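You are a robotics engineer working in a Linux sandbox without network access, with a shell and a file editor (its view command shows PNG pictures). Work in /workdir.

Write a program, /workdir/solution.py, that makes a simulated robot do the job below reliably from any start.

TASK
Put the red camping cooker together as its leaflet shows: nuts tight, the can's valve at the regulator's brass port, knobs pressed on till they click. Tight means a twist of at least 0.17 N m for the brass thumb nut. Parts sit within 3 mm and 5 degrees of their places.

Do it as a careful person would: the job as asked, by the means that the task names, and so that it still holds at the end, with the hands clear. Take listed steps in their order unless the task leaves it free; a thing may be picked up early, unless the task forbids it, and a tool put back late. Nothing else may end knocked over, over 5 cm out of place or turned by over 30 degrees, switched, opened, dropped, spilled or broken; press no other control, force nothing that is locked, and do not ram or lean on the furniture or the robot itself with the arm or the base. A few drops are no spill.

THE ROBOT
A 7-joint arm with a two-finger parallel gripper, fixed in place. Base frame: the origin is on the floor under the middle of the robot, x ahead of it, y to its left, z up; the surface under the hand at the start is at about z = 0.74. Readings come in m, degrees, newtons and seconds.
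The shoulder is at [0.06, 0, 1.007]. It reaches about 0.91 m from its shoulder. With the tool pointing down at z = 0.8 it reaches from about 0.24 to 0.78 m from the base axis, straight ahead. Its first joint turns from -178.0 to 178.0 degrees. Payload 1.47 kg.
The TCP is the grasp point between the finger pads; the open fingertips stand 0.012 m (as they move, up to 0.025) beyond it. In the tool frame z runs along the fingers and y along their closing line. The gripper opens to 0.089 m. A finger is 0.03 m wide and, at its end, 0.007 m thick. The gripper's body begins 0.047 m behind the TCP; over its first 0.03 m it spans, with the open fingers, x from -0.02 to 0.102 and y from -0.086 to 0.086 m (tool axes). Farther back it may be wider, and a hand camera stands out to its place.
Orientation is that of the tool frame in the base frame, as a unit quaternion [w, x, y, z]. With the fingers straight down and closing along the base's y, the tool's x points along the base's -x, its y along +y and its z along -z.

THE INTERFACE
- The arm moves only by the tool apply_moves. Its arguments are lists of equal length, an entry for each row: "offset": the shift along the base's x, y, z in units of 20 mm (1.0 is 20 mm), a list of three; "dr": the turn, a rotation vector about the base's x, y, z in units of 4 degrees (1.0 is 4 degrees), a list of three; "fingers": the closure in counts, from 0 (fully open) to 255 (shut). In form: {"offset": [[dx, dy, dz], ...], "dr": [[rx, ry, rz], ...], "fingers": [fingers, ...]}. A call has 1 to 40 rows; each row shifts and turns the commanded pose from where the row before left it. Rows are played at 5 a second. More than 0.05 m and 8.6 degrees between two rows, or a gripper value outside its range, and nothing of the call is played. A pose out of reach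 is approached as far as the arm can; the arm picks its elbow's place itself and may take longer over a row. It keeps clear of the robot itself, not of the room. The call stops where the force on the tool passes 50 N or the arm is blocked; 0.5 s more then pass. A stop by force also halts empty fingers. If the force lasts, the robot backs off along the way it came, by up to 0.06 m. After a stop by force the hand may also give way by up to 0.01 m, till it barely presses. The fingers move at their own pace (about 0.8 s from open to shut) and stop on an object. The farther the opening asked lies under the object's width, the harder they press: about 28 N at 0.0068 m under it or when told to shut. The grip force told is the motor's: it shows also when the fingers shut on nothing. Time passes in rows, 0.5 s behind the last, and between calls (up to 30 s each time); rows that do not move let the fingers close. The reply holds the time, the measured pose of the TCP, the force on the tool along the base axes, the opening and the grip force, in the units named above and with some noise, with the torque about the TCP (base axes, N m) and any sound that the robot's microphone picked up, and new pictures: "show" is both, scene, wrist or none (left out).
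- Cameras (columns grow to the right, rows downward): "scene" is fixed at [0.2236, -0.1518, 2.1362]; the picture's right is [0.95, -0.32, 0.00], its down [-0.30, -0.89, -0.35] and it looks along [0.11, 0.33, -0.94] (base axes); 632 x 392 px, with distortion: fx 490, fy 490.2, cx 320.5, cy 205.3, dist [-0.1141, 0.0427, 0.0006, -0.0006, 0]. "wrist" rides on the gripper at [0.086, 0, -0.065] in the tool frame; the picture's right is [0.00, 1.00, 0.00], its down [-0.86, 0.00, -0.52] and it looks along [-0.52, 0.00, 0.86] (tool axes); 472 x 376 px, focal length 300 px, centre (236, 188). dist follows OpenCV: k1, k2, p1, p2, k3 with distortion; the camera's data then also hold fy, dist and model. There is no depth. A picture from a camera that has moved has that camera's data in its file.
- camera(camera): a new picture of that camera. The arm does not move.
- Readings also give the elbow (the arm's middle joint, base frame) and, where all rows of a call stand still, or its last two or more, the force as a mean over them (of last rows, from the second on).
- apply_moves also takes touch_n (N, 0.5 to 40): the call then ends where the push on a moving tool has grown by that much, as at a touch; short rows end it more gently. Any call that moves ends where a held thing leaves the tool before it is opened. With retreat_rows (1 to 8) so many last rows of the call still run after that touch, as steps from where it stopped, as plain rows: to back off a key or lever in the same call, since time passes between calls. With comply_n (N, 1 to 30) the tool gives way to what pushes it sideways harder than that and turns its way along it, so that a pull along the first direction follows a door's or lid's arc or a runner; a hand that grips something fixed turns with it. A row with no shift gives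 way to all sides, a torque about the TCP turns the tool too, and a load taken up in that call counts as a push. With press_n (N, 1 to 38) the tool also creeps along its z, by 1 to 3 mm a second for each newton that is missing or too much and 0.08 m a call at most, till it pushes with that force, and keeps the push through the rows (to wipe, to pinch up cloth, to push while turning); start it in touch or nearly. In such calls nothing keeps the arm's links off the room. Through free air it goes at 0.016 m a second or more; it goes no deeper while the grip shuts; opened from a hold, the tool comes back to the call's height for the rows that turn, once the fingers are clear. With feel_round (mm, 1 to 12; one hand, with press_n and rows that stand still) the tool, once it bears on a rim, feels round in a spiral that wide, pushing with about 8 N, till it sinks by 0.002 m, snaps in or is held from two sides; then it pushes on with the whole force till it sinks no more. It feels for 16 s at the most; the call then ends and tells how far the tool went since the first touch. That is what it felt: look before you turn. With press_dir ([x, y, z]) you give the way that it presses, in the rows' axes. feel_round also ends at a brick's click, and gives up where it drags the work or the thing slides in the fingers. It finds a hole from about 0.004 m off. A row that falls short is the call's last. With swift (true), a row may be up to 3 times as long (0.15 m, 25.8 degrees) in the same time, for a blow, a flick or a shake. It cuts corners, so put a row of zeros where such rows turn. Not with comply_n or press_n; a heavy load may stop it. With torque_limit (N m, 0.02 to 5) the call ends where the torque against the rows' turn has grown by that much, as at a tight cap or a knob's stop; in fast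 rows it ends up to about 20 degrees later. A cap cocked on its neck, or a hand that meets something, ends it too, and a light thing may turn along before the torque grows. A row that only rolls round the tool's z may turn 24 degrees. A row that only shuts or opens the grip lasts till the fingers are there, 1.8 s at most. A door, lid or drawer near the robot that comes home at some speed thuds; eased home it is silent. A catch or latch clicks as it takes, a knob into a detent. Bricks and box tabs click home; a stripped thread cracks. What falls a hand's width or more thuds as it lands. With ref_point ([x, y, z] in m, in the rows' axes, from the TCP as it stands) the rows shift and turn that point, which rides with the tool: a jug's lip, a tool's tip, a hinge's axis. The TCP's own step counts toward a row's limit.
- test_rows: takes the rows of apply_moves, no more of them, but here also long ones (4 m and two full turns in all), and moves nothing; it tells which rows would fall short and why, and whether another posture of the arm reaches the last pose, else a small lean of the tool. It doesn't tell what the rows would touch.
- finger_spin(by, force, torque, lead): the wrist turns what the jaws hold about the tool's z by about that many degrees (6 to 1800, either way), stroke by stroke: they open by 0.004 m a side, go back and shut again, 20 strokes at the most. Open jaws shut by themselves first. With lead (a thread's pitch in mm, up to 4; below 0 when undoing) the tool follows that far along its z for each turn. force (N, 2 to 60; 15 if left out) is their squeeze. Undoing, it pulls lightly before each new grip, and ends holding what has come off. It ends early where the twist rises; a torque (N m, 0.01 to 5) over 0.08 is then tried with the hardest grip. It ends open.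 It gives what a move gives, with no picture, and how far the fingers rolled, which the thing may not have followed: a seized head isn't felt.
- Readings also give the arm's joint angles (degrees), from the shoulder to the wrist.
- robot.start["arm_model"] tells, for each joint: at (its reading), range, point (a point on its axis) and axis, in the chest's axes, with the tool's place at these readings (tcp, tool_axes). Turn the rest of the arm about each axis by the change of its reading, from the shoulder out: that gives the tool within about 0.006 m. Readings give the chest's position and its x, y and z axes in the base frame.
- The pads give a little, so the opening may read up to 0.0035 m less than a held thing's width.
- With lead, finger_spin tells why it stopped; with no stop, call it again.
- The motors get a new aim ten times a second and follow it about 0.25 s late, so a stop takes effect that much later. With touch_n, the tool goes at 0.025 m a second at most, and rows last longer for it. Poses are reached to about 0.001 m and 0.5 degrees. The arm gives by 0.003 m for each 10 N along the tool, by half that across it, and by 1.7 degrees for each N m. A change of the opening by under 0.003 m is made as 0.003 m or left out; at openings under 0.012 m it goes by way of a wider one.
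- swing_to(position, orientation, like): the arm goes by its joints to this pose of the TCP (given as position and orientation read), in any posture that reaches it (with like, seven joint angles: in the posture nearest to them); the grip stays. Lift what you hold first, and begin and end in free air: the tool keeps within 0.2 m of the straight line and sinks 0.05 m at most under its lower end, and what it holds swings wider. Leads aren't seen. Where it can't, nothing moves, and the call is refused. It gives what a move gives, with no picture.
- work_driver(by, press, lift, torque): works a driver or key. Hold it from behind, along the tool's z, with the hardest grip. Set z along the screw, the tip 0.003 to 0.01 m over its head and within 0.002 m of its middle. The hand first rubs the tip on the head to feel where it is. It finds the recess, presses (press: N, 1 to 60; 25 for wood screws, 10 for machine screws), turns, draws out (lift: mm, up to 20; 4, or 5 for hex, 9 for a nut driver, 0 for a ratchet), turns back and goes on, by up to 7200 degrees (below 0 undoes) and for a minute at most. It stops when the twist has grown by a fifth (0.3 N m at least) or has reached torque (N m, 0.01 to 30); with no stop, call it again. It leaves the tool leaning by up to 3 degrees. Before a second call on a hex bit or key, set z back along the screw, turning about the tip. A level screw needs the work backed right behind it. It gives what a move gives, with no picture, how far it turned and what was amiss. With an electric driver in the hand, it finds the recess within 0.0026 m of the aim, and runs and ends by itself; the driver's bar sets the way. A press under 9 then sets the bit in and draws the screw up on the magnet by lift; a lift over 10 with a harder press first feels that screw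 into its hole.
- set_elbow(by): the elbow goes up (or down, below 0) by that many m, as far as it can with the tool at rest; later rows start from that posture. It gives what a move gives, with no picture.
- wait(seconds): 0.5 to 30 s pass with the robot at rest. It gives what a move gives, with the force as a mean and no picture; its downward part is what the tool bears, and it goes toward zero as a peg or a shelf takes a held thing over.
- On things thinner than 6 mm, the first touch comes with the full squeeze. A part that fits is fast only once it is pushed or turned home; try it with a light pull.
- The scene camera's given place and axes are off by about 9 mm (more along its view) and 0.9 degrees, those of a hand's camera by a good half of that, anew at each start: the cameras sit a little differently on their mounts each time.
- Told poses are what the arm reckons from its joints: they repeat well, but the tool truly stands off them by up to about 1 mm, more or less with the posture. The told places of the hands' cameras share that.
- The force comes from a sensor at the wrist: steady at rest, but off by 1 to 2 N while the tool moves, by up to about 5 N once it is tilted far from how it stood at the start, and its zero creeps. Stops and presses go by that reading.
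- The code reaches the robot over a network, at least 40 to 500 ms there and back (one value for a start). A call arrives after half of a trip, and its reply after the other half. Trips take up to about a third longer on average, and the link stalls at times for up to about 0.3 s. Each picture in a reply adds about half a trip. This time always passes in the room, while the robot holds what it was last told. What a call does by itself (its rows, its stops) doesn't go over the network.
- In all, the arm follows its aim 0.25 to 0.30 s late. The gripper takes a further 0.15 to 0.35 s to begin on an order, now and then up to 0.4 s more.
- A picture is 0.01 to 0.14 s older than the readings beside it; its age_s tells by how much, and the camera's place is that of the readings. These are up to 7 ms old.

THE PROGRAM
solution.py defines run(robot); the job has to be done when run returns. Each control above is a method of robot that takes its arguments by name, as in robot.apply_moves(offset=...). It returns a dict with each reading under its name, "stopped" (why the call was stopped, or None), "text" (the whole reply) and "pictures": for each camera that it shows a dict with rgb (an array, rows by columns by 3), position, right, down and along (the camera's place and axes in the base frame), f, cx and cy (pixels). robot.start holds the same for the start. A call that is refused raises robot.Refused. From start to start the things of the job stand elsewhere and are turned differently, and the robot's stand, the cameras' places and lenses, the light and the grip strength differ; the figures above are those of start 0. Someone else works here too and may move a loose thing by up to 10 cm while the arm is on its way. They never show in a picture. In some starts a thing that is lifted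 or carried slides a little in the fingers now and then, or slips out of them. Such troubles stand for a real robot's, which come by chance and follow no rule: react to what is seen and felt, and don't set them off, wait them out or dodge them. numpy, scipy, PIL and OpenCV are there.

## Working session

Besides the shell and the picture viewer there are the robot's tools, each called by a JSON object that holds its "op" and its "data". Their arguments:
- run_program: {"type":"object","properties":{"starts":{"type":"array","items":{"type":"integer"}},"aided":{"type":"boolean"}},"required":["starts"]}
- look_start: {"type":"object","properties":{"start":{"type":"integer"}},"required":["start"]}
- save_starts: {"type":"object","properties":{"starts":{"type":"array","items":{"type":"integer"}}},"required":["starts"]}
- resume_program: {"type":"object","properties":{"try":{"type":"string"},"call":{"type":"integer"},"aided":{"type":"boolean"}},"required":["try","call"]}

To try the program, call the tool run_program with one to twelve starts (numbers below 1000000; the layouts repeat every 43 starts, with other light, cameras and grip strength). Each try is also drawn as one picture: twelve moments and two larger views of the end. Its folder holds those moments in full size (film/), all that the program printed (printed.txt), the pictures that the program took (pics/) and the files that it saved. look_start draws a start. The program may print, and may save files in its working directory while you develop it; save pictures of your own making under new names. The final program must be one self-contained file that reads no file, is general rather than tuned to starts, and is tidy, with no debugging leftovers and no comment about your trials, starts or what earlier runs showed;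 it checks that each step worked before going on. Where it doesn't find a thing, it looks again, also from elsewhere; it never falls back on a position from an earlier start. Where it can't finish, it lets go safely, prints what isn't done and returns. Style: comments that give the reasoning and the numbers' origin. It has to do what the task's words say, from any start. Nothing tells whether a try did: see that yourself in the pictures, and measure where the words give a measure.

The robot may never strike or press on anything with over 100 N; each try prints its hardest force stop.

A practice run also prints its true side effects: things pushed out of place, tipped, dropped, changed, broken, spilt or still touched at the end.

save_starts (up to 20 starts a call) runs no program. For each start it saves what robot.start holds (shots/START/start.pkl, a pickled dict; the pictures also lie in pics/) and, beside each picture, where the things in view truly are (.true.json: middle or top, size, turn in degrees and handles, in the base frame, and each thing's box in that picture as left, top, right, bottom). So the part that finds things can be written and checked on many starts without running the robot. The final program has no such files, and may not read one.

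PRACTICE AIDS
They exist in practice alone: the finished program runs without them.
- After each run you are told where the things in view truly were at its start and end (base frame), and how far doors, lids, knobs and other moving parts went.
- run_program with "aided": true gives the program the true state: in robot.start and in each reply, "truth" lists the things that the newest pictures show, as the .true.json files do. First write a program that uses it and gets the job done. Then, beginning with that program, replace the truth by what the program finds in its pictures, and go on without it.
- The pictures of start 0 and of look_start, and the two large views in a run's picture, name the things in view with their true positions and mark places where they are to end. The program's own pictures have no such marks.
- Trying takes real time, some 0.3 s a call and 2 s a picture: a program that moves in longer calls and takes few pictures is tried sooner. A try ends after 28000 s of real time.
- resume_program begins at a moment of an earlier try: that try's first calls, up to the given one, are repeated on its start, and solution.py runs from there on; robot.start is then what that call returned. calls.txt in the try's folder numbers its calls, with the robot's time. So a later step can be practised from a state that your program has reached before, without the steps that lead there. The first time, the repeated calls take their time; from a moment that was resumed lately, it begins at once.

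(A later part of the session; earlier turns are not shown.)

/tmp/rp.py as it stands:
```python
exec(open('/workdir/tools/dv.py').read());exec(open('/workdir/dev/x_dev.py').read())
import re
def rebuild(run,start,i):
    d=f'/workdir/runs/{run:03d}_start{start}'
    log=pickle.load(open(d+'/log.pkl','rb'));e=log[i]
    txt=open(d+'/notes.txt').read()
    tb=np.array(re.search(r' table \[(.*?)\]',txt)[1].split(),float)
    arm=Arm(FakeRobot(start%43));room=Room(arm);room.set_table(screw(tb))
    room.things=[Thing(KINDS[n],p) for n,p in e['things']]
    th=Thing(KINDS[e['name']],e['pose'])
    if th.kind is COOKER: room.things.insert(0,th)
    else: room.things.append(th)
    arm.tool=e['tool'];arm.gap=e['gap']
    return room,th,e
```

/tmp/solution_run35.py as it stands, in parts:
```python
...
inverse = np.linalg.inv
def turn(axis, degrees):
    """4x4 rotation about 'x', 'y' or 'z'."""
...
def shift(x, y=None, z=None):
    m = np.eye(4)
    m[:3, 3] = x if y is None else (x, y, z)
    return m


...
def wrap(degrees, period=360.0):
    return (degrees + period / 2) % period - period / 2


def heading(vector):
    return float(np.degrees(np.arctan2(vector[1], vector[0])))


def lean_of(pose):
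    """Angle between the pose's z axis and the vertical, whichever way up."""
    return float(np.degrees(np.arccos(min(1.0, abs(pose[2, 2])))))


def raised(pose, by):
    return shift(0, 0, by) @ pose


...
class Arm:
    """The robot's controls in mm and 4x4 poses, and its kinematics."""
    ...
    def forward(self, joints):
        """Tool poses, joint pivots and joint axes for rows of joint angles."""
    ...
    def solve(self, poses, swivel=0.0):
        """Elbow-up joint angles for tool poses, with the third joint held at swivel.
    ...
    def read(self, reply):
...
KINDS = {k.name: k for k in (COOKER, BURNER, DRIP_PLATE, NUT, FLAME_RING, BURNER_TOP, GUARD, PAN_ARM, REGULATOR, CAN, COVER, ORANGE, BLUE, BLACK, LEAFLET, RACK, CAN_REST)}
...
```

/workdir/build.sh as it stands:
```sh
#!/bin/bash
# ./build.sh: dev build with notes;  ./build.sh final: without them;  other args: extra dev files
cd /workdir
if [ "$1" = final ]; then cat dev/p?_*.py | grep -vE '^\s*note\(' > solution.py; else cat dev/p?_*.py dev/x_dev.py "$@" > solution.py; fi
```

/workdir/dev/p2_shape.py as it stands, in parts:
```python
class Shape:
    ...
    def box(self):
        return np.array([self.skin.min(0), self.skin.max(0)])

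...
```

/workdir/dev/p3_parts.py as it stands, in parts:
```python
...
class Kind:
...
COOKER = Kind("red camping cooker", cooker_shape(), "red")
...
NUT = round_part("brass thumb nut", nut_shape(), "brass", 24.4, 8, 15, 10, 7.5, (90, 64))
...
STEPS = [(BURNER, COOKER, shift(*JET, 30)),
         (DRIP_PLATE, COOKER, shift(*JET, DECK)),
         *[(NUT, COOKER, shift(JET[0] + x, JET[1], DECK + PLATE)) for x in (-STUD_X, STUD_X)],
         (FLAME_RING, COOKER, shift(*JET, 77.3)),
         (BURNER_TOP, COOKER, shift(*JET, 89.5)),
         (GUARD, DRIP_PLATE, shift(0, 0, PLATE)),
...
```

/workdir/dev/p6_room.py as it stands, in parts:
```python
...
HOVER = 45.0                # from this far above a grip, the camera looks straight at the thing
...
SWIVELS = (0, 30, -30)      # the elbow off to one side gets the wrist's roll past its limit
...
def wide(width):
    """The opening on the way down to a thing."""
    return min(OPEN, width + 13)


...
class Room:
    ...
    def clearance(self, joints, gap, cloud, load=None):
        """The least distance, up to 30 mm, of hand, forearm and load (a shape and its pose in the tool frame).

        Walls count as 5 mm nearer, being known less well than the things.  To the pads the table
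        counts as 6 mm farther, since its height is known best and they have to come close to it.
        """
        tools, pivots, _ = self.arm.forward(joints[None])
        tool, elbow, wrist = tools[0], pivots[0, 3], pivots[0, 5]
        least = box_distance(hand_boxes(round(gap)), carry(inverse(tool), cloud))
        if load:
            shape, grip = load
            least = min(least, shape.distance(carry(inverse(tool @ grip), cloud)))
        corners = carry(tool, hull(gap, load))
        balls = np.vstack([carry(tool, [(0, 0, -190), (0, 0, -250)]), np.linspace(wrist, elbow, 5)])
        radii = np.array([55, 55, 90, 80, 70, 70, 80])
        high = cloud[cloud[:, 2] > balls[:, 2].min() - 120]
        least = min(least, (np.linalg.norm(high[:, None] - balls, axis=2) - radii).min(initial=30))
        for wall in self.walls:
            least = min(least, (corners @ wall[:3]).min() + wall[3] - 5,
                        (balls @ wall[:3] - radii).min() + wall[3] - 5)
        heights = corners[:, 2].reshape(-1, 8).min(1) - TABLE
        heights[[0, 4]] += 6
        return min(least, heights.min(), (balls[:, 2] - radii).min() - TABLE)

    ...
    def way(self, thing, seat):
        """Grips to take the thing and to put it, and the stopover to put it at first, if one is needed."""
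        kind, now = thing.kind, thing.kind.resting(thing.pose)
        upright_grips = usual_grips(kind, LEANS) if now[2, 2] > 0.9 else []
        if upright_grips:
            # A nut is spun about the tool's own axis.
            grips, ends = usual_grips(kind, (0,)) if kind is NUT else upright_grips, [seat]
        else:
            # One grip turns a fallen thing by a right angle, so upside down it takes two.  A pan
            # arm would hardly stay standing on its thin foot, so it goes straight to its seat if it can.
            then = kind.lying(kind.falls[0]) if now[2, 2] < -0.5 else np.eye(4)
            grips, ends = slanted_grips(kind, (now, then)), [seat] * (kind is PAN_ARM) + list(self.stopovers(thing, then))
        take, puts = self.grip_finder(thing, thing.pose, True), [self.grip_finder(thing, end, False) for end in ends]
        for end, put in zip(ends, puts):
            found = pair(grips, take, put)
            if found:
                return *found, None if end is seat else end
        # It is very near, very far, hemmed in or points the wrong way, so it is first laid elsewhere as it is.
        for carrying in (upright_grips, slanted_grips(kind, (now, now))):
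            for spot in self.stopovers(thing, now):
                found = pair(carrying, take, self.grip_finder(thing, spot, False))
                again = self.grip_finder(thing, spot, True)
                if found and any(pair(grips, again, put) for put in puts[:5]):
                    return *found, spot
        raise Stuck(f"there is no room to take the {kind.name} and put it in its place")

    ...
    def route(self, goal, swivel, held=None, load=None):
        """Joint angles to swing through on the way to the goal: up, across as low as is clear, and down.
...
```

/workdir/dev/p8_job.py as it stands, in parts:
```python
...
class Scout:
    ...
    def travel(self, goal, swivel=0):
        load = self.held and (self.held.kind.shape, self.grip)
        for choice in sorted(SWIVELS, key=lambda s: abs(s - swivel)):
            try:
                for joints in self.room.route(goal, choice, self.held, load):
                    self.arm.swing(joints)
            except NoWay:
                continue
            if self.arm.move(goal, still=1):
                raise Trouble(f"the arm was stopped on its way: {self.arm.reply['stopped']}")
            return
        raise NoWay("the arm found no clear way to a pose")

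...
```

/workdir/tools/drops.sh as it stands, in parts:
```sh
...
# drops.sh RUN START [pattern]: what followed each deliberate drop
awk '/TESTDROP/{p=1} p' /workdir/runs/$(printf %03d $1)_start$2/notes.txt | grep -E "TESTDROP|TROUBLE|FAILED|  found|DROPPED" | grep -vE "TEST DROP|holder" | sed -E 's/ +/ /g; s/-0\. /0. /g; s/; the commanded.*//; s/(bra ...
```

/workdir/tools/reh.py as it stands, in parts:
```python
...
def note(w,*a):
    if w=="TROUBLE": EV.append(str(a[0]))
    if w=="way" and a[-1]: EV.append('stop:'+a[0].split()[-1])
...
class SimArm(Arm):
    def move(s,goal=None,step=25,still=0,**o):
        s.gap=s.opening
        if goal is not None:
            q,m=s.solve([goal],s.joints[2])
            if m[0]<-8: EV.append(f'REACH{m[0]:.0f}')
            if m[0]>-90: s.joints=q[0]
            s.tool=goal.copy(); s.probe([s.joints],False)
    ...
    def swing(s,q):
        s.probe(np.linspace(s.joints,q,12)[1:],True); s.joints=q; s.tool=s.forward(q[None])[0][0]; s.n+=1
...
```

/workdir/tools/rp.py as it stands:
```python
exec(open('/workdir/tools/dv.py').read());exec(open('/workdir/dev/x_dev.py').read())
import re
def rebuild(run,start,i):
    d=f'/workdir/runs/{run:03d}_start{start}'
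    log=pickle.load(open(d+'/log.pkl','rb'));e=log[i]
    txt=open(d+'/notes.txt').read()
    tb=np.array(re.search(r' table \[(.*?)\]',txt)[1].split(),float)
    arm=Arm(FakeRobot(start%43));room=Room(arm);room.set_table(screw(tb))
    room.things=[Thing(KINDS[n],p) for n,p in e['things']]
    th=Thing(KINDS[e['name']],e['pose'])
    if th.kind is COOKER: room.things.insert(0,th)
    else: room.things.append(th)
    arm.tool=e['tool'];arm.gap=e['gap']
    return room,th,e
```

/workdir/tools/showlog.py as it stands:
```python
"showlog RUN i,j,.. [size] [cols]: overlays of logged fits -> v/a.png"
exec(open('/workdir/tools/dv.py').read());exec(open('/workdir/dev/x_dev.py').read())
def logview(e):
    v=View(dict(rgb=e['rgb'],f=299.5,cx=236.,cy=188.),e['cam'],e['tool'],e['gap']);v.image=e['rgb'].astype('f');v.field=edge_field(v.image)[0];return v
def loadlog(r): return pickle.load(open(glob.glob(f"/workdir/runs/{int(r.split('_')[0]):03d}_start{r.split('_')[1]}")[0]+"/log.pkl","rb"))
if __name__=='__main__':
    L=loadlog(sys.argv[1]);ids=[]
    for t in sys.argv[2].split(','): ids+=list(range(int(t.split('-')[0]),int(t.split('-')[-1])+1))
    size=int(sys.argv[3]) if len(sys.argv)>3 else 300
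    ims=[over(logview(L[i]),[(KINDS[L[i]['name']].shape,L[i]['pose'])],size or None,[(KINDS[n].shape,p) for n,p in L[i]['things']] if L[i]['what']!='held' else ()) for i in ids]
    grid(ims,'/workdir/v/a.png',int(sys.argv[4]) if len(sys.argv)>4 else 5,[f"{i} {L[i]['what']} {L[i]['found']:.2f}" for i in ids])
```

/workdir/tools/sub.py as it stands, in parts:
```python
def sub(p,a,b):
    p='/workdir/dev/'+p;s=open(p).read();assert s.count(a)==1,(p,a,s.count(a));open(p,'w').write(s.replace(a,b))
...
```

```bash
cd /workdir; for s in 48 49 52; do echo "=== $s"; awk '/TESTDROP/{p=1} p' runs/037_start$s/notes.txt | grep -E "TESTDROP|TROUBLE|FAILED|  found| ends " | grep -vE "TEST DROP|holder" | sed -E 's/ +/ /g; s/-0\. /0. /g; s/; the commanded.*//; s/(brass|black|gas|slim|red|the|thumb|spark|lock) //g; s/ and put it in its place//; s/found [a-z ]* \[[^]]*\]//; s/t=[0-9]* //' | grep -v FAILED | cut -c1-60 | tr '\n' '|' | sed 's/| TESTDROP/\n*/g; s/TROUBLE/!/g' | cut -c1-420; echo; done
```

```text
=== 48
 TESTDROP burner body 110 13.30|  m=0.14 T[187.9 303.5 -1.5] tilt76/75|  m=0.21 T[-359.1 549.1 -1.5] tilt76/75|  m=0.22 T[-363.2 541.2 -1.5] tilt76/75| ! burner body was not found
* nut 110 -11.65|  m=0.12 T[-230.9 148.3 0. ] tilt0/0| ! nut was not found
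* nut 75 6.32|  m=0.18 T[ -98.6 -251.7 -693. ] tilt67/0| ! nut was not found| ! flame ring has moved away|  m=0.86 T[ 1.1 1.1 -0.6] tilt0/0
* flame ring 40 12.72|  m=0.89 T[ 0.3 0.4 -0.6] tilt0/0| ! flame ring does not sit right|  m=0.09 T[121.2 167.8 13. ] tilt0/90| ! flame ring was not found| ! arm found no clear way to a pose
* burner top 110 4.21|  m=0.77 T[3.2 0.3 1.5] tilt180/180|  m=0.72 T[-4.8 3.4 0. ] tilt90/90|  m=0.86 T[0.5 0.3 1.5] tilt180/180|  m=0.73 T[-4.9 2.3 0. ] tilt90/90|  m=0.86 T[1. 0. 1.5] tilt180/180|  m=0.73 T[-4.8 3.2 0. ] tilt90/90| ! burner top cannot be held as its place needs it|  m=0.87 T[0.9 0.4 1.5] tilt180/180| ! arm found no clear way to a pose| ! arm found no clear way to a pose|  m=0.72 T[-4.2 3.4 0. ] til
* pan arm 27 -3.81|  m=0.28 T[180.2 -54.7 33. ] tilt14/90
* pan arm 33 2.19|  m=0.33 T[125.5 57.1 32. ] tilt0/90
* pan arm 40 -3.29|  m=0.33 T[167. 71.5 21. ] tilt51/90
* pan arm 75 2.93|  m=0.33 T[151.7 153. 25. ] tilt66/90| ! pan arm does not sit right|  m=0.24 T[ 107.9 -104.9 79. ] tilt0/0| ! pan arm was not found
* regulator 33 -11.40|  m=0.16 T[-311.9 287.1 -743. ] tilt90/90| ! regulator was not found
* butane can 110 -3.40|  m=0.76 T[ 0.4 0.3 -0.3] tilt90/0
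* orange button 110 -8.81|  m=0.11 | ! orange button was not found
* blue knob 40 3.26|  m=0.87 | ends [0.0, -0.3] 1
* knob 40 10.60|  m=0.80 T[0.5 0.9 0. ] tilt0/0| ends [0.0, -0.6] 2|

=== 49
 TESTDROP burner body 40 9.80|  m=0.56 T[0. 0.1 -1.5] tilt76/75| ! there is no room to take burner body
* nut 33 -6.28|  m=0.81 T[ 0.1 -0.5 0. ] tilt180/180|  m=0.62 T[ 0.2 -0.1 -0.2] tilt90/90|  m=0.62 T[-0.4 -0.3 -0.2] tilt90/90| ! arm found no clear way to a pose| ! arm found no clear way to a pose| ! arm found no clear way to a pose|  m=0.87 T[-0.4 -0.1 0. ] tilt0/0
* nut 33 9.49|  m=0.79 |  m=0.63 T[ 0.3 -0.6 -0.2] tilt90/90|  m=0.63 T[ 0.3 0.3 -0.2] tilt90/90|  m=0.85 T[ 0.2 -0.2 0. ] tilt0/0
* flame ring 75 5.65|  m=0.79 T[-0.2 0.1 -0.6] tilt0/0| ! arm found no clear way to a pose| ! flame ring does not sit right|  m=0.58 T[-127.7 179.3 13. ] tilt0/90| ! there is no room to take flame ring
* burner top 27 11.58|  m=0.90 T[0.3 0.3 0.5] tilt0/0| ! burner top does not sit right|  m=0.14 T[ 123.2 -137.7 32. ] tilt93/90| ! burner top was not found
* pan arm 27 -3.69|  m=0.38 T[19.5 -6.5 30. ] tilt111/90
* pan arm 75 2.84|  m=0.49 T[86.1 81. 30. ] tilt111/90|  m=0.37 T[148.7 125.4 20. ] tilt0/90| ! pan arm was not found
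* pan arm 40 3.47|  m=0.44 T[ 0.7 -21.1 30. ] tilt111/90| ! pan arm was not found
* regulator 75 -10.05|  m=0.71 T[-0.8 0.4 0. ] tilt90/90|  m=0.74 T[ 0.1 -0.5 0. ] tilt0/0
* butane can 27 2.30|  m=0.78 T[-0.3 0. -0.4] tilt90/0
* orange button 75 4.49|  m=0.88 | ends [0.0, -0.61] 2
* blue knob 110 12.89|  m=0.85 | ends [0.0, -0.29] 1
* knob 27 -3.86|  m=0.75 T[-0.2 0. -0.7] tilt90/90| ends [0.38, -0.35] 2|  m=0.76 T[-0.3 0.2 -0.7] tilt90/90| ends [0.5, -0.33] 2|  m=0.79 T[-0.3 0.5 0. ] tilt0/0| ends [0.0, -0.64] 2|

=== 52
 TESTDROP burner body 75 -5.99|  m=0.55 T[-0.8 0.2 -1.5] tilt76/75|  m=0.72 T[-0.9 0.5 -0.1] tilt0/0
* nut 110 11.72|  m=0.58 T[ 0.3 0.3 -0.2] tilt90/90|  m=0.62 T[-0.2 0.3 -0.2] tilt90/90| ! arm found no clear way to a pose| ! arm found no clear way to a pose| ! arm found no clear way to a pose| ! arm found no clear way to a pose| ! arm found no clear way to a pose| ! arm found no clear way to a pose
* flame ring 110 -11.00|  m=0.85 T[-0.7 0.1 -0.6] tilt0/0
* burner top 27 10.70|  m=0.83 T[0.1 0.9 0.5] tilt0/0
* pan arm 75 -3.93|  m=0.33 T[107.9 97.2 1. ] tilt15/0
* pan arm 40 -3.78|  m=0.33 T[112.1 103.7 0. ] tilt0/0
* pan arm 27 3.98|  m=0.34 T[122. 149.6 33. ] tilt12/90
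* pan arm 110 0.73|  m=0.34 T[149.4 175.7 31. ] tilt8/90
* regulator 40 4.77|  m=0.44 T[1.2 1.6 0. ] tilt81/90| ! regulator was not found
* butane can 33 -1.27|  m=0.76 T[ 0.3 0.2 -0.3] tilt90/0| ! arm found no clear way to a pose
* orange button 27 10.51|  m=0.66 | ends [0.0, -0.4] 2|  m=0.84 | ends [1.1, 0.0] 2| ! there is no room to take orange button
* blue knob 33 6.00|  m=0.57 | ends [0.0, -0.33] 2|  m=0.77 | ends [0.11, -0.32] 2|  m=0.84 | ends [0.0, -0.6] 2| ! knob is not where it was|  m=0.80 T[-0.3 0.6 0. ] tilt0/0| ends [0.0, -0.62] 2
* knob 27 -5.74|  m=0.69 T[-0.9 0.8 -0.7] tilt90/90| ends [0.3, -0.33] 2|  m=0.72 T[ 0.5 -0.1 -0.7] tilt90/90| ends [-0.26, -0.43] 2|  m=0.71 T[-0.7 0.4 -0.7] tilt90/90| ends [0.54, -0.33] 2|  m=0.73 T[ 1.4 0. -0.7] tilt90/90| ends [-0.28, -0.61] 2|  m=0.73 T[-0.2 0. -0.7] tilt90/90| ends [0.6, -0.27] 2|  m=0.72 T[ 0.8 -0.3 -0.7] tilt90/90| ends [-0.31, -0.46] 2| ! knob cannot be held as its place needs it|  m=0.74 T
```

```bash
cd /workdir && cat > tools/dr2.sh <<'E'
#!/bin/bash
# dr2.sh RUN STARTS..: one line per deliberate drop that had trouble
r=$1; shift
for s in "$@"; do echo "=== $s"; awk '/TESTDROP/{p=1} p' /workdir/runs/$(printf %03d $r)_start$s/notes.txt | grep -E "TESTDROP|TROUBLE|  found| ends " | grep -vE "TEST DROP|holder" | sed -E 's/ +/ /g; s/-0\. /0. /g; s/; the commanded.*//; s/(brass|black|gas|slim|red|the|thumb|spark|lock) //g; s/ and put it in its place//; s/found [a-z ]* \[[^]]*\] m=//; s/arm found no clear way to a pose/NOWAY/; s/(t=[0-9]*) TESTDROP/TESTDROP \1/; s/^ t=[0-9]* //; s/\.[0-9]([] ])/\1/g' | cut -c1-60 | tr '\n' '|' | sed 's/| TESTDROP/\n*/g; s/TROUBLE/!/g; s/  */ /g' | grep '!' | cut -c1-330; done
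E
chmod +x tools/dr2.sh; tools/dr2.sh 37 55 56 59
```

```text
=== 55
* t=297 nut 75 -9.75| 0.19 T[-0 20 -1] tilt0/90|! nut was not found
* t=343 nut 75 5.58| 0.51 T[ 0 0 -0] tilt90/90|! fingers met something on way down to nut| 0.58 T[ 0 1. -0] tilt90/90|! fingers met something on way down to nut| 0.59 T[ 0 1. -0] tilt90/90|! fingers met something on way down to nut| 0.56 T[ 0 0 -0] tilt90/90|! fingers met something on way down to nut| 0.57 T[ 0. 0 -0] tilt90/90|
* t=671 flame ring 40 9.54| 0.83 T[ 0 0. -0] tilt0/0|! NOWAY|! NOWAY|! NOWAY|! NOWAY|! NOWAY|! NOWAY
* t=1683 orange button 40 -1.84| 0.65 |ends [0.0, 0] 2|! fingers met something on way down to orange button| 0.64 |ends [-0.57, 0] 2|! orange button is not where it was| 0.64 |ends [0.0, 0] 2|! fingers met something on way down to orange button| 0.64 |ends [-0.52, 0] 2|! orange button has moved away| 0.65 |ends [0.0, 0] 2| 0.90 
* t=2200 knob 33 13.46| 0.62 T[-0 0 -0] tilt90/90|ends [-0.29, -0.14] 2|! NOWAY| 0.80 T[ 0 -0 0. ] tilt0/0|ends [0.0, -0.59] 2|
=== 56
 TESTDROP t=99 burner body 40 -11.00| 0.64 T[-0 0 -1] tilt76/75|! burner body has moved away| 0.60 T[ 0. 0. -1] tilt76/75| 0.76 T[ 0 0 -0] tilt0/0
* t=590 nut 27 -2.44| 0.62 T[ 0 0. -0] tilt90/90|! NOWAY|! a swing was stopped: held thing left tool| 0.08 T[196. 9 84] tilt0/64|! nut was not found
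* t=1408 regulator 75 12.83| 0.63 T[0 1 0. ] tilt90/90|! there is no room to take regulator
* t=1607 orange button 27 5.32| 0.60 |ends [0.0, -0.74] 2|! orange button does not go into its place|! orange button has moved away| 0.67 |ends [-0.23, -0.21] 2|! fingers met something on way down to orange button| 0.64 |ends [0.21, -0.32] 2|! fingers met something on way down to orange button| 0.60 |ends [-0.24, -0.25] 2| 0.88 
* t=2027 blue knob 33 -7.02| 0.80 |ends [0.28, 0] 1| 0.80 |ends [0.09, -0.31] 2| 0.76 |ends [0.4, -0.32] 2|! NOWAY|! NOWAY|! NOWAY|! NOWAY|! NOWAY
=== 59
* t=391 nut 33 6.01| 0.77 T[ 0 -0 0. ] tilt0/0|! there is no room to take nut
* t=585 burner top 75 -4.05| 0.84 T[ 1 -0 1] tilt180/180| 0.73 T[-4 3. 0. ] tilt90/90|! NOWAY|! NOWAY| 0.88 T[1 0 1] tilt180/180|! burner top did not come up| 0.85 T[1 0 1] tilt180/180|! burner top did not come up| 0.89 T[1. 0 1] tilt180/180| 0.74 T[-4 2 0. ] tilt90/90|! NOWAY
* t=1396 pan arm 27 0.09| 0.28 T[ 38 -28. 32. ] tilt0/90|! pan arm was not found
* t=1510 regulator 33 6.52| 0.23 T[-1137 -346 -740. ] tilt90/90|! regulator was not found
```

```bash
cd /workdir && grep -n -B7 -m1 "no clear way" runs/037_start52/notes.txt | sed -E 's/ +/ /g' | cut -c1-150; grep -A12 -m1 "no clear way" runs/037_start52/notes.txt | sed -E 's/ +/ /g' | cut -c1-150; head -3 runs/037_start52/calls.txt | cut -c1-300; grep -i refus runs/037_start*/calls.txt | cut -c1-60,200-420 | head -5; grep -ci refus runs/037_start*/calls.txt
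```

```text
93- t=478 lowered [0.4 0.2 1.1] [ 0. -0.5 0.2] stopped in row 13: the force on the tool changed by as much 
94- found brass thumb nut [337.5 378.5 752.2] m=0.62 T[-0.2 0.3 -0.2] tilt90/90
95- t=502 way brass thumb nut 36 54 0.28 0.70 True
96- [50] t=514 refit brass thumb nut d=[ 1.8 -0.2 -0.3 -0. -0. 1.3] f=0.82 gap=37.7 T[-1.8 0.6 0.1] tilt90/90
97- [51] t=521 refit brass thumb nut d=[ 0.1 -0.1 0. 0. 0. 0. ] f=0.74 gap=37.7 T[-1.9 0.8 0.1] tilt90/90
98- [52] t=521 refit brass thumb nut d=[ 0.1 -0.1 -0.1 -0. 0. -0.1] f=0.77 gap=37.7 T[-2. 0.9 0.2] tilt90/90
99- [53] t=524 held brass thumb nut d=[ 0.1 0.1 0.1 0.1 -0.3 0.3] f=0.00 gap=25.2 T[-2. 1.8 0.1] tilt90/90
100: t=530 TROUBLE the arm found no clear way to a pose
 t=530 TROUBLE the arm found no clear way to a pose
 [54] t=540 held brass thumb nut d=[ 1. -0.4 -0.4 0. -0. -0. ] f=0.82 gap=24.8 T[-2.5 2.4 0.2] tilt90/90
 [55] t=543 held brass thumb nut d=[ 1. -0.8 -0. -0. -0. -0. ] f=0.84 gap=24.8 T[-4. 2.3 0.5] tilt90/90
 t=549 lowered [ 0.4 -0.2 -0.6] [ 0.2 -0.3 0.9] stopped in row 14: the force on the tool changed by as much 
 t=555 way brass thumb nut 30 60 0.31 1.29 True
 [56] t=564 refit brass thumb nut d=[-2. 1.3 0. 0. 0. -1.4] f=0.83 gap=37.1 T[-1.1 1.3 0.2] tilt90/90
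 [57] t=571 refit brass thumb nut d=[ 0.1 -0.1 0. 0. 0. -0. ] f=0.55 gap=37.1 T[-1.2 1.5 0.2] tilt90/90
 [58] t=571 refit brass thumb nut d=[-0.5 0.5 0.4 0. 0. -0.1] f=0.76 gap=37.1 T[-0.7 0.9 -0.3] tilt90/90
 [59] t=574 held brass thumb nut d=[ 0.1 -0. 0.1 -0.2 -0. 0.1] f=0.00 gap=24.8 T[-0.8 1. -0.3] tilt90/90
 t=580 TROUBLE the arm found no clear way to a pose
 [60] t=592 held brass thumb nut d=[ 0.4 -0.4 -0.1 -0. -0. 0. ] f=0.73 gap=24.8 T[-1.6 1.1 -0.3] tilt90/90
 [61] t=594 held brass thumb nut d=[ 0.4 -0.4 -0.2 -0. -0. 0. ] f=0.75 gap=24.8 T[-1.8 2. 0.1] tilt90/90
 t=600 lowered [ 0.1 0.3 -0.3] [ 0.4 -0.2 0.4] stopped in row 13: the force on the tool changed by as much 
1 3.6 s swing_to
2 7.4 s swing_to
3 8.8 s apply_moves
runs/037_start48/calls.txt:0
runs/037_start49/calls.txt:0
runs/037_start52/calls.txt:0
runs/037_start55/calls.txt:0
runs/037_start56/calls.txt:0
runs/037_start59/calls.txt:0
```

```bash
cd /workdir && awk '$2>520 && $2<545' runs/037_start52/calls.txt | cut -c1-200; cat > /tmp/d.py <<'E'
exec(open('/workdir/tools/rp.py').read())
run,start,i=map(int,sys.argv[1:4]);rest=sys.argv[4]
room,th,e=rebuild(run,start,i);arm=room.arm;k=th.kind
room.things.sort(key=lambda t:t.kind is not COOKER)
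grip=inverse(e['tool'])@e['pose']
arm.tool=raised(e['tool'],HOVER);q,m=arm.solve([arm.tool]);arm.joints=q[0];print('now',q,m)
seat=[[h for h in room.things if h.kind is s[1]][0].pose@s[2] for s in STEPS if s[0] is k][0]
pick,put,spot=room.way(th,seat);print(lean_of(th.pose@pick.hand),pick.swivel,put.swivel,spot)
same=min(k.alike,key=lambda s:np.abs(s@inverse(grip)-put.hand)[:3,:3].sum())
goal=raised((seat if spot is None else spot)@same@inverse(grip),k.entry+28)
for sw in SWIVELS:
    print(sw,arm.solve([goal],sw))
    try: print(np.array(room.route(goal,sw,th,(k.shape,grip))).round())
    except NoWay as x: print(x)
E
python3 /tmp/d.py 37 52 53 0
```

```text
252 521.2 s apply_moves
253 521.6 s camera
254 524.1 s apply_moves
255 524.5 s camera
256 527.5 s apply_moves
257 529.8 s swing_to
258 533.2 s apply_moves
259 535.6 s apply_moves
260 537.5 s swing_to
261 538.8 s swing_to
262 540.1 s apply_moves
263 540.6 s camera
264 542.8 s apply_moves
265 543.2 s camera
now [[ 71.   23.1   0.  116.4 -39.5  61.5 -43.5]] [55.1]
36.13552399713837 0 0 [[  0.6  -0.8   0.  329.9]
 [  0.8   0.6   0.  386.3]
 [  0.    0.    1.  740. ]
 [  0.    0.    0.    1. ]]
0 (array([[ 61.3,  27.9,   0. , 160.3,  10.8, -61.6,   1.9]]), array([14.7]))
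[[ 72.  15.   0. 114. -36.  70. -50.]
 [ 63.   6.   0. 165.  15. -45.  -3.]
 [ 61.  28.   0. 160.  11. -62.   2.]]
30 (array([[ 32.7,  32.2,  30. , 159.2,  18.2, -64.9, -15.3]]), array([15.8]))
[[ 72.  15.   0. 114. -36.  70. -50.]
 [ 34.   7.  30. 165.  19. -46.  -8.]
 [ 33.  32.  30. 159.  18. -65. -15.]]
-30 (array([[  87.8,    7.7,  -30. ,  148.5, -170.4,   28.5,  179.7]]), array([-11.7]))
a pose is out of reach or there is no room at it
```

```bash
cd /workdir && cat > dev/x_a7.py <<'E'
def run(robot):
    arm = Arm(robot) if "arm_model" in robot.start else None
    arm.opening = 15
    def go(q):
        q = np.array(q, float)
        a = arm.forward(np.linspace(arm.joints, q, 21))[0][:, :3, 3]
        line = np.linspace(a[0], a[-1], 21)
        try: arm.swing(q); r = 'ok ' + str(arm.joints.round())
        except Trouble as e: r = str(e)[:420]
        print(q, 'sink', round(min(a[0, 2], a[-1, 2]) - a[:, 2].min()), 'stray', round(np.linalg.norm(a - line, axis=1).max()), r)
    go([72, 15, 0, 114, -36, 70, -50])
    go([63, 6, 0, 165, 15, -45, -3])
    go([67, 0, 0, 140, -10, 12, -26])
    go([63, 6, 0, 165, 15, -45, -3])
    go([61, 24, 0, 160, 11, -60, 2])
E
./build.sh dev/x_a7.py
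```

```text
(no output)
```

{"op": "resume_program", "data": {"try": "037_start52", "call": 256, "aided": true}}

```text
start 52: the program ran to its end; ended at 541 s after 5 calls; force stops 0; side effects: none; picture: runs/038_start52/film.png
truly, at the start (base frame, m): red camping cooker middle [0.564, 0.32, 0.784], turned 48.0 degrees; burner body middle [0.473, 0.507, 0.767], turned -38.0 degrees; brass flame ring middle [0.312, 0.278, 0.749], turned -67.0 degrees; black burner top middle [0.382, 0.193, 0.748], turned -60.0 degrees; steel drip plate middle [0.231, 0.413, 0.748], turned -54.0 degrees; wind guard ring middle [0.391, 0.663, 0.754], turned -33.0 degrees; black pan arm middle [0.56, 0.044, 0.774], turned -48.0 degrees; black pan arm middle [0.591, 0.072, 0.774], turned -48.0 degrees; black pan arm middle [0.623, 0.1, 0.774], turned -48.0 degrees; black pan arm middle [0.654, 0.128, 0.774], turned -48.0 degrees; gas regulator middle [0.593, -0.046, 0.767], turned 40.0 degrees; slim butane can middle [0.888, 0.13, 0.771], turned -56.0 degrees; red bay cover middle [0.773, 0.218, 0.753], turned -46.0 degrees; brass thumb nut middle [0.466, 0.134, 0.751], turned -47.0 degrees; brass thumb nut middle [0.401, 0.121, 0.751], turned -150.0 degrees; black gas knob middle [0.69, 0.015, 0.75], turned 132.0 degrees
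truly, at the end (base frame, m): red camping cooker middle [0.564, 0.32, 0.784], turned 48.0 degrees; burner body middle [0.522, 0.297, 0.797], turned 46.0 degrees; black burner top middle [0.382, 0.193, 0.748], turned -60.0 degrees; steel drip plate middle [0.522, 0.297, 0.824], turned -131.0 degrees; wind guard ring middle [0.391, 0.663, 0.754], turned -33.0 degrees; black pan arm middle [0.56, 0.044, 0.774], turned -48.0 degrees; black pan arm middle [0.591, 0.072, 0.774], turned -48.0 degrees; black pan arm middle [0.623, 0.1, 0.774], turned -48.0 degrees; black pan arm middle [0.654, 0.128, 0.774], turned -48.0 degrees; gas regulator middle [0.593, -0.046, 0.767], turned 40.0 degrees; slim butane can middle [0.888, 0.13, 0.771], turned -56.0 degrees; red bay cover middle [0.773, 0.218, 0.753], turned -46.0 degrees; brass thumb nut middle [0.449, 0.078, 0.751], turned 2.0 degrees; brass thumb nut middle [0.473, 0.243, 0.836], turned -146.0 degrees; black gas knob middle [0.69, 0.015, 0.75], turned 132.0 degrees; orange spark button middle [0.443, 0.101, 0.748], turned -104.0 degrees
[ 72.  15.   0. 114. -36.  70. -50.] sink 0 stray 2 ok [ 69.  15.   4. 114. -37.  71. -49.]
[ 63.   6.   0. 165.  15. -45.  -3.] sink 69 stray 125 ok [ 56.   6.   8. 165.  16. -45.  -4.]
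[ 67.   0.   0. 140. -10.  12. -26.] sink 4 stray 31 ok [ 60.   0.   7. 140. -10.  12. -26.]
[ 63.   6.   0. 165.  15. -45.  -3.] sink 4 stray 31 ok [ 59.   6.   4. 165.  15. -46.  -3.]
[ 61.  24.   0. 160.  11. -60.   2.] sink 0 stray 2 ok [ 60.  24.   1. 160.  11. -60.   2.]
```

```bash
cd /workdir && ls runs/037_start52 runs/038_start52; for s in 55:671 56:2100 59:640 49:0; do grep -m2 -B2 "no clear way" runs/037_start${s%%:*}/notes.txt | sed -E 's/ +/ /g' | cut -c1-110; done
```

```text
runs/037_start52:
calls.txt
film
film.png
log.pkl
notes.txt
pics
printed.txt
seen.pkl
solution.py

runs/038_start52:
calls.txt
film
film.png
printed.txt
solution.py
 t=729 sits brass flame ring [ 0.1 0.4 -0.1 -0.3 -0.1 -0. ] 0.90
 t=729 way black burner top 50 50 1.74 2.67 False
 t=733 TROUBLE the arm found no clear way to a pose
 t=736 way black burner top 50 50 2.99 2.75 False
 t=740 TROUBLE the arm found no clear way to a pose
 [71] t=629 refit brass thumb nut d=[-0.7 -0.1 0.4 0. 0. -0.6] f=0.79 gap=37.6 T[-0.2 -0.4 -0.6] tilt90/90
 [72] t=631 held brass thumb nut d=[ 0. -0. 0. 0.2 -0.1 0.7] f=0.00 gap=25.2 T[-0.2 -0.2 -0.6] tilt90/90
 t=636 TROUBLE the arm found no clear way to a pose
--
 [277] t=2243 refit blue lock knob d=[-0.2 0.4 0.2 -0. -0. -0.1] f=0.79 gap=39.6 
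 [278] t=2246 held blue lock knob d=[ 0.1 0. 0. -0. 0. 0.3] f=0.00 gap=25.2 
 t=2249 TROUBLE the arm found no clear way to a pose
 [78] t=683 refit black burner top d=[-0.1 -0.1 0.1 0. 0. -0.1] f=0.96 gap=68.7 T[-4.4 2.4 -1.1] tilt90/90
 [79] t=685 held black burner top d=[ 0.2 0.4 -0. 0. 0. -0.2] f=0.00 gap=55.8 T[-3.5 2. -1.1] tilt90/90
 t=691 TROUBLE the arm found no clear way to a pose
--
 [84] t=721 refit black burner top d=[ 0. -0.1 0. 0. 0. 0.1] f=0.97 gap=68.7 T[-4. 2.4 -0.6] tilt90/90
 [85] t=723 held black burner top d=[ 0.1 0.2 0. 0.1 -0. -0. ] f=0.00 gap=55.1 T[-4.1 2.2 -0.6] tilt90/90
 t=729 TROUBLE the arm found no clear way to a pose
 [42] t=375 refit brass thumb nut d=[ 0.1 -0. -0.1 0. 0. 0.1] f=0.79 gap=37.4 T[-1.3 0.6 -0.2] tilt90/90
 [43] t=377 held brass thumb nut d=[ 0. 0.1 -0. 0. 0.1 0. ] f=0.00 gap=25.0 T[-1.4 0.5 -0.1] tilt90/90
 t=383 TROUBLE the arm found no clear way to a pose
--
 [48] t=412 refit brass thumb nut d=[-0.5 0.3 0.3 0. 0. -0.1] f=0.74 gap=37.1 T[ 0. 0.9 -0.6] tilt90/90
 [49] t=414 held brass thumb nut d=[ 0. 0.1 0. -0.1 0.1 0.1] f=0.00 gap=25.0 T[-0. -0.1 -0.6] tilt90/90
 t=421 TROUBLE the arm found no clear way to a pose
```

```bash
cd /workdir && grep -B3 "t=729 sits" runs/037_start55/notes.txt | cut -c1-80;  awk '$2>726 && $2<745' runs/037_start55/calls.txt | tr '\n' ';'; cat > /tmp/d2.py <<'E'
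exec(open('/workdir/tools/rp.py').read())
run,start,i=map(int,sys.argv[1:4]);k=globals()[sys.argv[4]]
KINDS['junk']=Kind('junk',NUT.shape)
room,th0,e=rebuild(run,start,i);arm=room.arm
room.things.sort(key=lambda t:t.kind is not COOKER);th=[t for t in room.things if t.kind is k][0]
q,m=arm.solve([arm.tool]);arm.joints=q[0];print('now',q,m)
seat=[[h for h in room.things if h.kind is s[1]][0].pose@s[2] for s in STEPS if s[0] is k][0]
for t in room.things:
    if np.linalg.norm(t.pose[:2,3]-th.pose[:2,3])<150: print(t.kind.name,t.pose[:3,3])
pick,put,spot=room.way(th,seat);print(lean_of(th.pose@pick.hand),pick.swivel,put.swivel,spot)
arm.gap=wide(pick.width)
goal=raised(th.pose@pick.hand,HOVER)
for sw in SWIVELS:
    print(sw,arm.solve([goal],sw))
    try: print(np.array(room.route(goal,sw)).round())
    except NoWay as x: print(x)
E
python3 /tmp/d2.py 37 55 $(grep -B1 "t=729 sits" runs/037_start55/notes.txt | head -1 | grep -oE "^ *\[[0-9]+" | tr -d ' [') BURNER_TOP
```

```text
  t=720 lowered [ 0.5 -0.5 -0.4] [0.8 0.2 2.5] 
  [59] t=729 refit red camping cooker d=[ 0.4  0.1  0.1 -0.   0.   0.2] f=0.87 g
  [60] t=729 refit brass flame ring d=[ 0.3 -0.1 -0.1 -0.1  0.3 -0. ] f=0.90 gap
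  t=729 sits brass flame ring [ 0.1  0.4 -0.1 -0.3 -0.1 -0. ] 0.90
368 727.7 s swing_to;369 728.8 s apply_moves;370 729.0 s camera;371 732.9 s apply_moves;372 734.4 s apply_moves;373 736.3 s apply_moves;374 739.9 s apply_moves;375 741.4 s apply_moves;376 742.9 s apply_moves;now [[   9.4    8.6    0.   112.1    0.1   59.6 -124.4]] [40.6]
black burner top [373.5  -4.6 740. ]
junk [316.1   8.6 824.9]
junk [413.5 -72.3 752. ]
49.999999942797054 0 0 None
0 (array([[ -27.3,  -13. ,    0. ,  169.1,   86.1,   47.1, -148.2]]), array([5.9]))
a pose is out of reach or there is no room at it
30 (array([[ -57. ,  -15. ,   30. ,  169.1,   88.8,   54.1, -148.5]]), array([5.9]))
a pose is out of reach or there is no room at it
-30 (array([[   2.4,  -15.1,  -30. ,  169.3,   83. ,   40. , -147.4]]), array([5.7]))
a pose is out of reach or there is no room at it
```

```bash
cd /workdir && for s in 55 56; do grep -B3 "fingers met" runs/037_start$s/notes.txt | grep -vE "TROUBLE|^--" | sed -E 's/ +/ /g; s/d=.*f=/f=/' | cut -c1-90 | head -14; done; grep -B1 " ends " runs/037_start52/notes.txt | grep "gas knob" | cut -c1-40 | tr '\n' ' '; grep "way black gas" runs/037_start52/notes.txt | tr '\n' ';'
```

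```text
 t=364 way brass thumb nut 19 78 6.47 0.56 True
 [41] t=394 refit brass thumb nut f=0.72 gap=37.2 T[-0.2 0.4 0. ] tilt90/90
 t=399 met 3.69
 t=421 way brass thumb nut 23 72 7.97 0.56 True
 [42] t=456 refit brass thumb nut f=0.79 gap=37.2 T[0.1 0.5 0.1] tilt90/90
 t=461 met 4.30
 t=482 way brass thumb nut 19 78 9.48 3.56 True
 [43] t=515 refit brass thumb nut f=0.78 gap=37.2 T[-0. 0.6 -0. ] tilt90/90
 t=520 met 4.27
 t=541 way brass thumb nut 19 78 9.48 3.56 True
 [44] t=579 refit brass thumb nut f=0.79 gap=37.6 T[0.1 0.7 0. ] tilt90/90
 t=584 met 4.29
 t=605 way brass thumb nut 19 78 9.47 3.56 True
 [45] t=638 refit brass thumb nut f=0.81 gap=37.2 T[0. 0.3 0. ] tilt90/90
 t=1814 way orange spark button 28 66 6.21 0.96 True
 [244] t=1824 refit orange spark button f=1.00 gap=34.8 
 t=1830 met 4.63
 t=1867 way orange spark button 28 66 9.22 1.25 True
 [246] t=1879 refit orange spark button f=0.98 gap=35.6 
 t=1884 met 4.95
  [279] t=2527 refit black gas knob d=[-   [285] t=2591 refit black gas knob d=[-   [292] t=2681 refit black gas knob d=[-   [299] t=2772 refit black gas knob d=[-   [306] t=2864 refit black gas knob d=[-   [313] t=2953 refit black gas knob d=[    [320] t=3046 refit black gas knob d=[-   [327] t=3142 refit black gas knob d=[-   [334] t=3231 refit black gas knob d=[-   [341] t=3316 refit black gas knob d=[-   t=2478 way black gas knob 10 10 0.24 2.05 False;  t=2527 way black gas knob 10 10 0.29 2.27 False;  t=2591 way black gas knob 0 90 0.39 0.39 True;  t=2681 way black gas knob 0 90 0.39 0.37 True;  t=2772 way black gas knob 6 84 0.35 0.37 True;  t=2864 way black gas knob 6 84 0.37 0.35 True;  t=2953 way black gas knob 6 84 0.38 0.41 True;  t=3046 way black gas knob 6 84 0.41 0.39 True;  t=3142 way black gas knob 0 90 0.37 0.39 True;  t=3231 way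 black gas knob 36 54 0.32 0.37 True;  t=3316 way black gas knob 10 10 0.26 2.32 False;
```

```bash
cd /workdir && sed -i 's/^    L=loadlog(sys.argv\[1\]);ids=\[\]/    KINDS["junk"]=Kind("junk",NUT.shape);L=loadlog(sys.argv[1]);ids=[]/' tools/showlog.py && python3 tools/showlog.py 37_52 279-292 220 7 && cp v/a.png v/b.png && python3 tools/showlog.py 37_55 41,45,244,246 0 4 && sed -n '/t=2591 way/,/t=2681 way/p' runs/037_start52/notes.txt | sed -E 's/ +/ /g' | cut -c1-130
```

```text
 t=2591 way black gas knob 0 90 0.39 0.39 True
 [286] t=2605 refit black gas knob d=[-0.1 -0.4 -0.4 -0. 0. -0.4] f=0.80 gap=46.9 T[-0.4 1.1 -0.3] tilt90/90
 [287] t=2612 refit black gas knob d=[ 0.1 0.1 -0. -0. 0. 0.1] f=0.70 gap=46.9 T[-0.5 1. -0.3] tilt90/90
 [288] t=2612 refit black gas knob d=[-0.2 -0.1 -0.2 -0. 0. 0.2] f=0.76 gap=46.9 T[-0.3 1. -0.1] tilt90/90
 [289] t=2615 held black gas knob d=[ 0.1 -0.8 -0. 0. -0.1 -0.4] f=0.00 gap=31.3 T[-0.4 0.8 0.8] tilt90/90
 [290] t=2630 held black gas knob d=[-0.4 -0. 0.8 0. 0. 0. ] f=0.70 gap=31.3 T[-0.3 -0.1 -0.8] tilt90/90
 [291] t=2633 held black gas knob d=[-0.1 0. -0.1 0. 0. 0. ] f=0.71 gap=31.3 T[-0. -0.1 -0.3] tilt90/90
 t=2640 lowered [-0.4 0.7 -0.7] [-0.3 -1.2 0.3] stopped in row 14: the force on the tool changed by as much 
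 found black gas knob [310. 494.9 756.7] m=0.72 T[ 0.5 -0.1 -0.7] tilt90/90
 [292] t=2681 refit black gas knob d=[-0.4 0.2 -0. -0. -0. -0.2] f=0.64 gap=88.7 T[ 0.9 -0.4 -0.7] tilt90/90
 t=2681 ends [-0.26, -0.43] 2
 t=2681 way black gas knob 0 90 0.39 0.37 True
```

View /workdir/v/b.png

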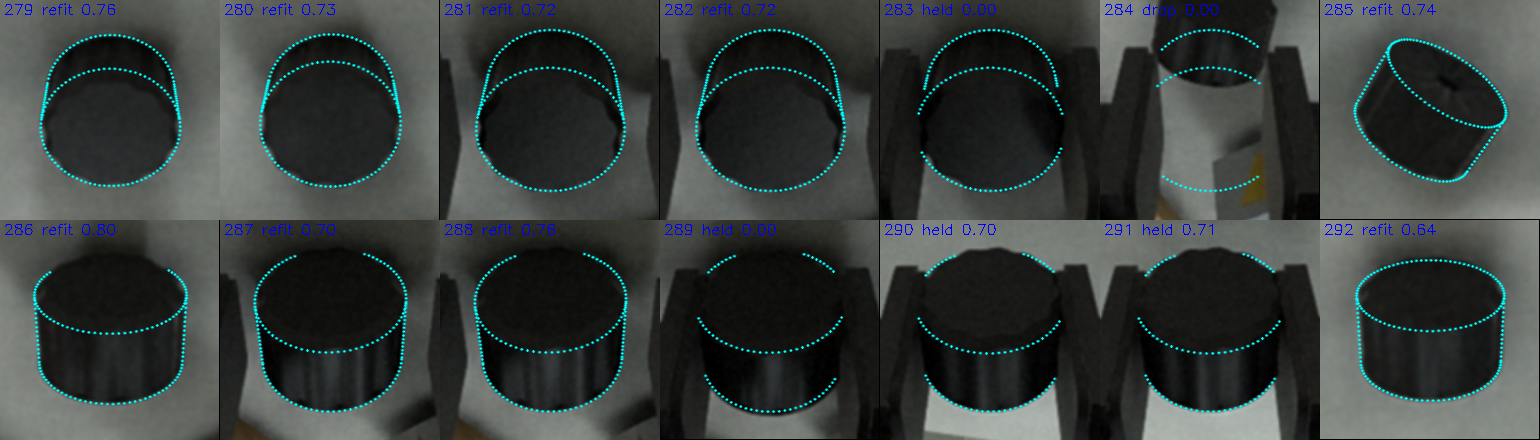

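View /workdir/v/a.png

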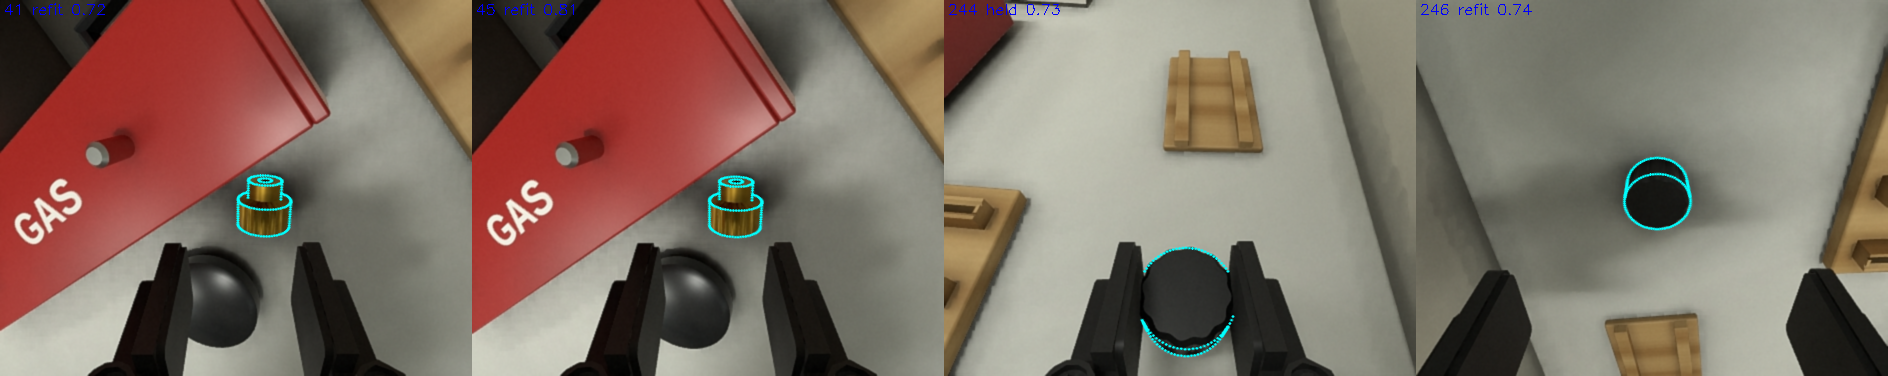

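```bash
cd /workdir && python3 - <<'E'
exec(open('/workdir/tools/sub.py').read())
sub('p6_room.py','''        Walls count as 5 mm nearer, being known less well than the things.  To the pads the table
        counts as 6 mm farther, since its height is known best and they have to come close to it.
''','''        Walls count as 5 mm nearer, being known less well than the things.  The pads' height over
        the table counts fourfold, since it is known best and they have to come close to it.
''')
sub('p6_room.py','heights[[0, 4]] += 6','heights[[0, 4]] = 4 * heights[[0, 4]] + 3')
sub('p8_job.py','''            except NoWay:
                continue
            if self.arm.move(goal, still=1):''','''            except NoWay as trouble:
                note("noway", choice, self.arm.joints, locals().get("joints"), str(trouble)[:300])
                continue
            if self.arm.move(goal, still=1):''')
E
cat > /tmp/d3.py <<'E'
exec(open('/workdir/tools/rp.py').read())
KINDS['junk']=Kind('junk',NUT.shape)
for a in sys.argv[1:]:
    run,start,i=map(int,a.split(':')[:3])
    room,th,e=rebuild(run,start,i);arm=room.arm;k=th.kind
    room.things=[t for t in room.things if not (t.kind.name=='junk' and t.pose[2,3]>790)]
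    room.things.sort(key=lambda t:t.kind is not COOKER)
    if a.endswith('f'): th.pose=th.pose@shift(0,0,k.shape.box[1,2])@turn('x',180)
    seat=[[h for h in room.things if h.kind is s[1]][0].pose@s[2] for s in STEPS if s[0] is k][0]
    print(a,k.name,th.pose[:3,3],'axis rel radial',round(wrap(heading(th.pose[:3,2])-heading(th.pose[:3,3]))),th.pose[2,:3])
    t=time.time()
    try:
        pick,put,spot=room.way(th,seat);end=seat if spot is None else spot
        print('  take',round(lean_of(th.pose@pick.hand)),pick.width,round(pick.cost,1),'put',round(lean_of(end@put.hand)),round(put.cost,1),'spot',spot is not None and (spot[:3,3],spot[2,2].round(2),round(wrap(heading(spot[:3,2])-heading(spot[:3,3])))),f'{time.time()-t:.0f}s')
    except Trouble as x: print('  ',x)
E
python3 /tmp/d3.py 37:52:285 37:52:292 37:52:292:f 37:55:41
```

```text
37:52:285 black gas knob [702.6  45.7 756.7] axis rel radial 0 [-1.  0. -0.]
  take 0 33.4 0.4 put 0 0.4 spot (array([293.9, 504.1, 756.7]), np.float64(0.0), -91) 3s
37:52:292 black gas knob [309.6 495.2 756.7] axis rel radial 90 [-1. -0. -0.]
  take 0 33.4 0.4 put 0 0.4 spot (array([293.9, 504.1, 756.7]), np.float64(0.0), -91) 5s
37:52:292:f black gas knob [292.6 505.6 756.7] axis rel radial -92 [-1.  0.  0.]
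  take 36 33.4 0.3 put 54 0.4 spot (array([287.4, 513.6, 740. ]), np.float64(1.0), -61) 1s
37:55:41 brass thumb nut [413.7 -72.3 752. ] axis rel radial 151 [-1.  0. -0.]
  take 36 24.4 4.4 put 54 1.0 spot (array([384.3, 238.1, 740. ]), np.float64(1.0), -32) 2s
```

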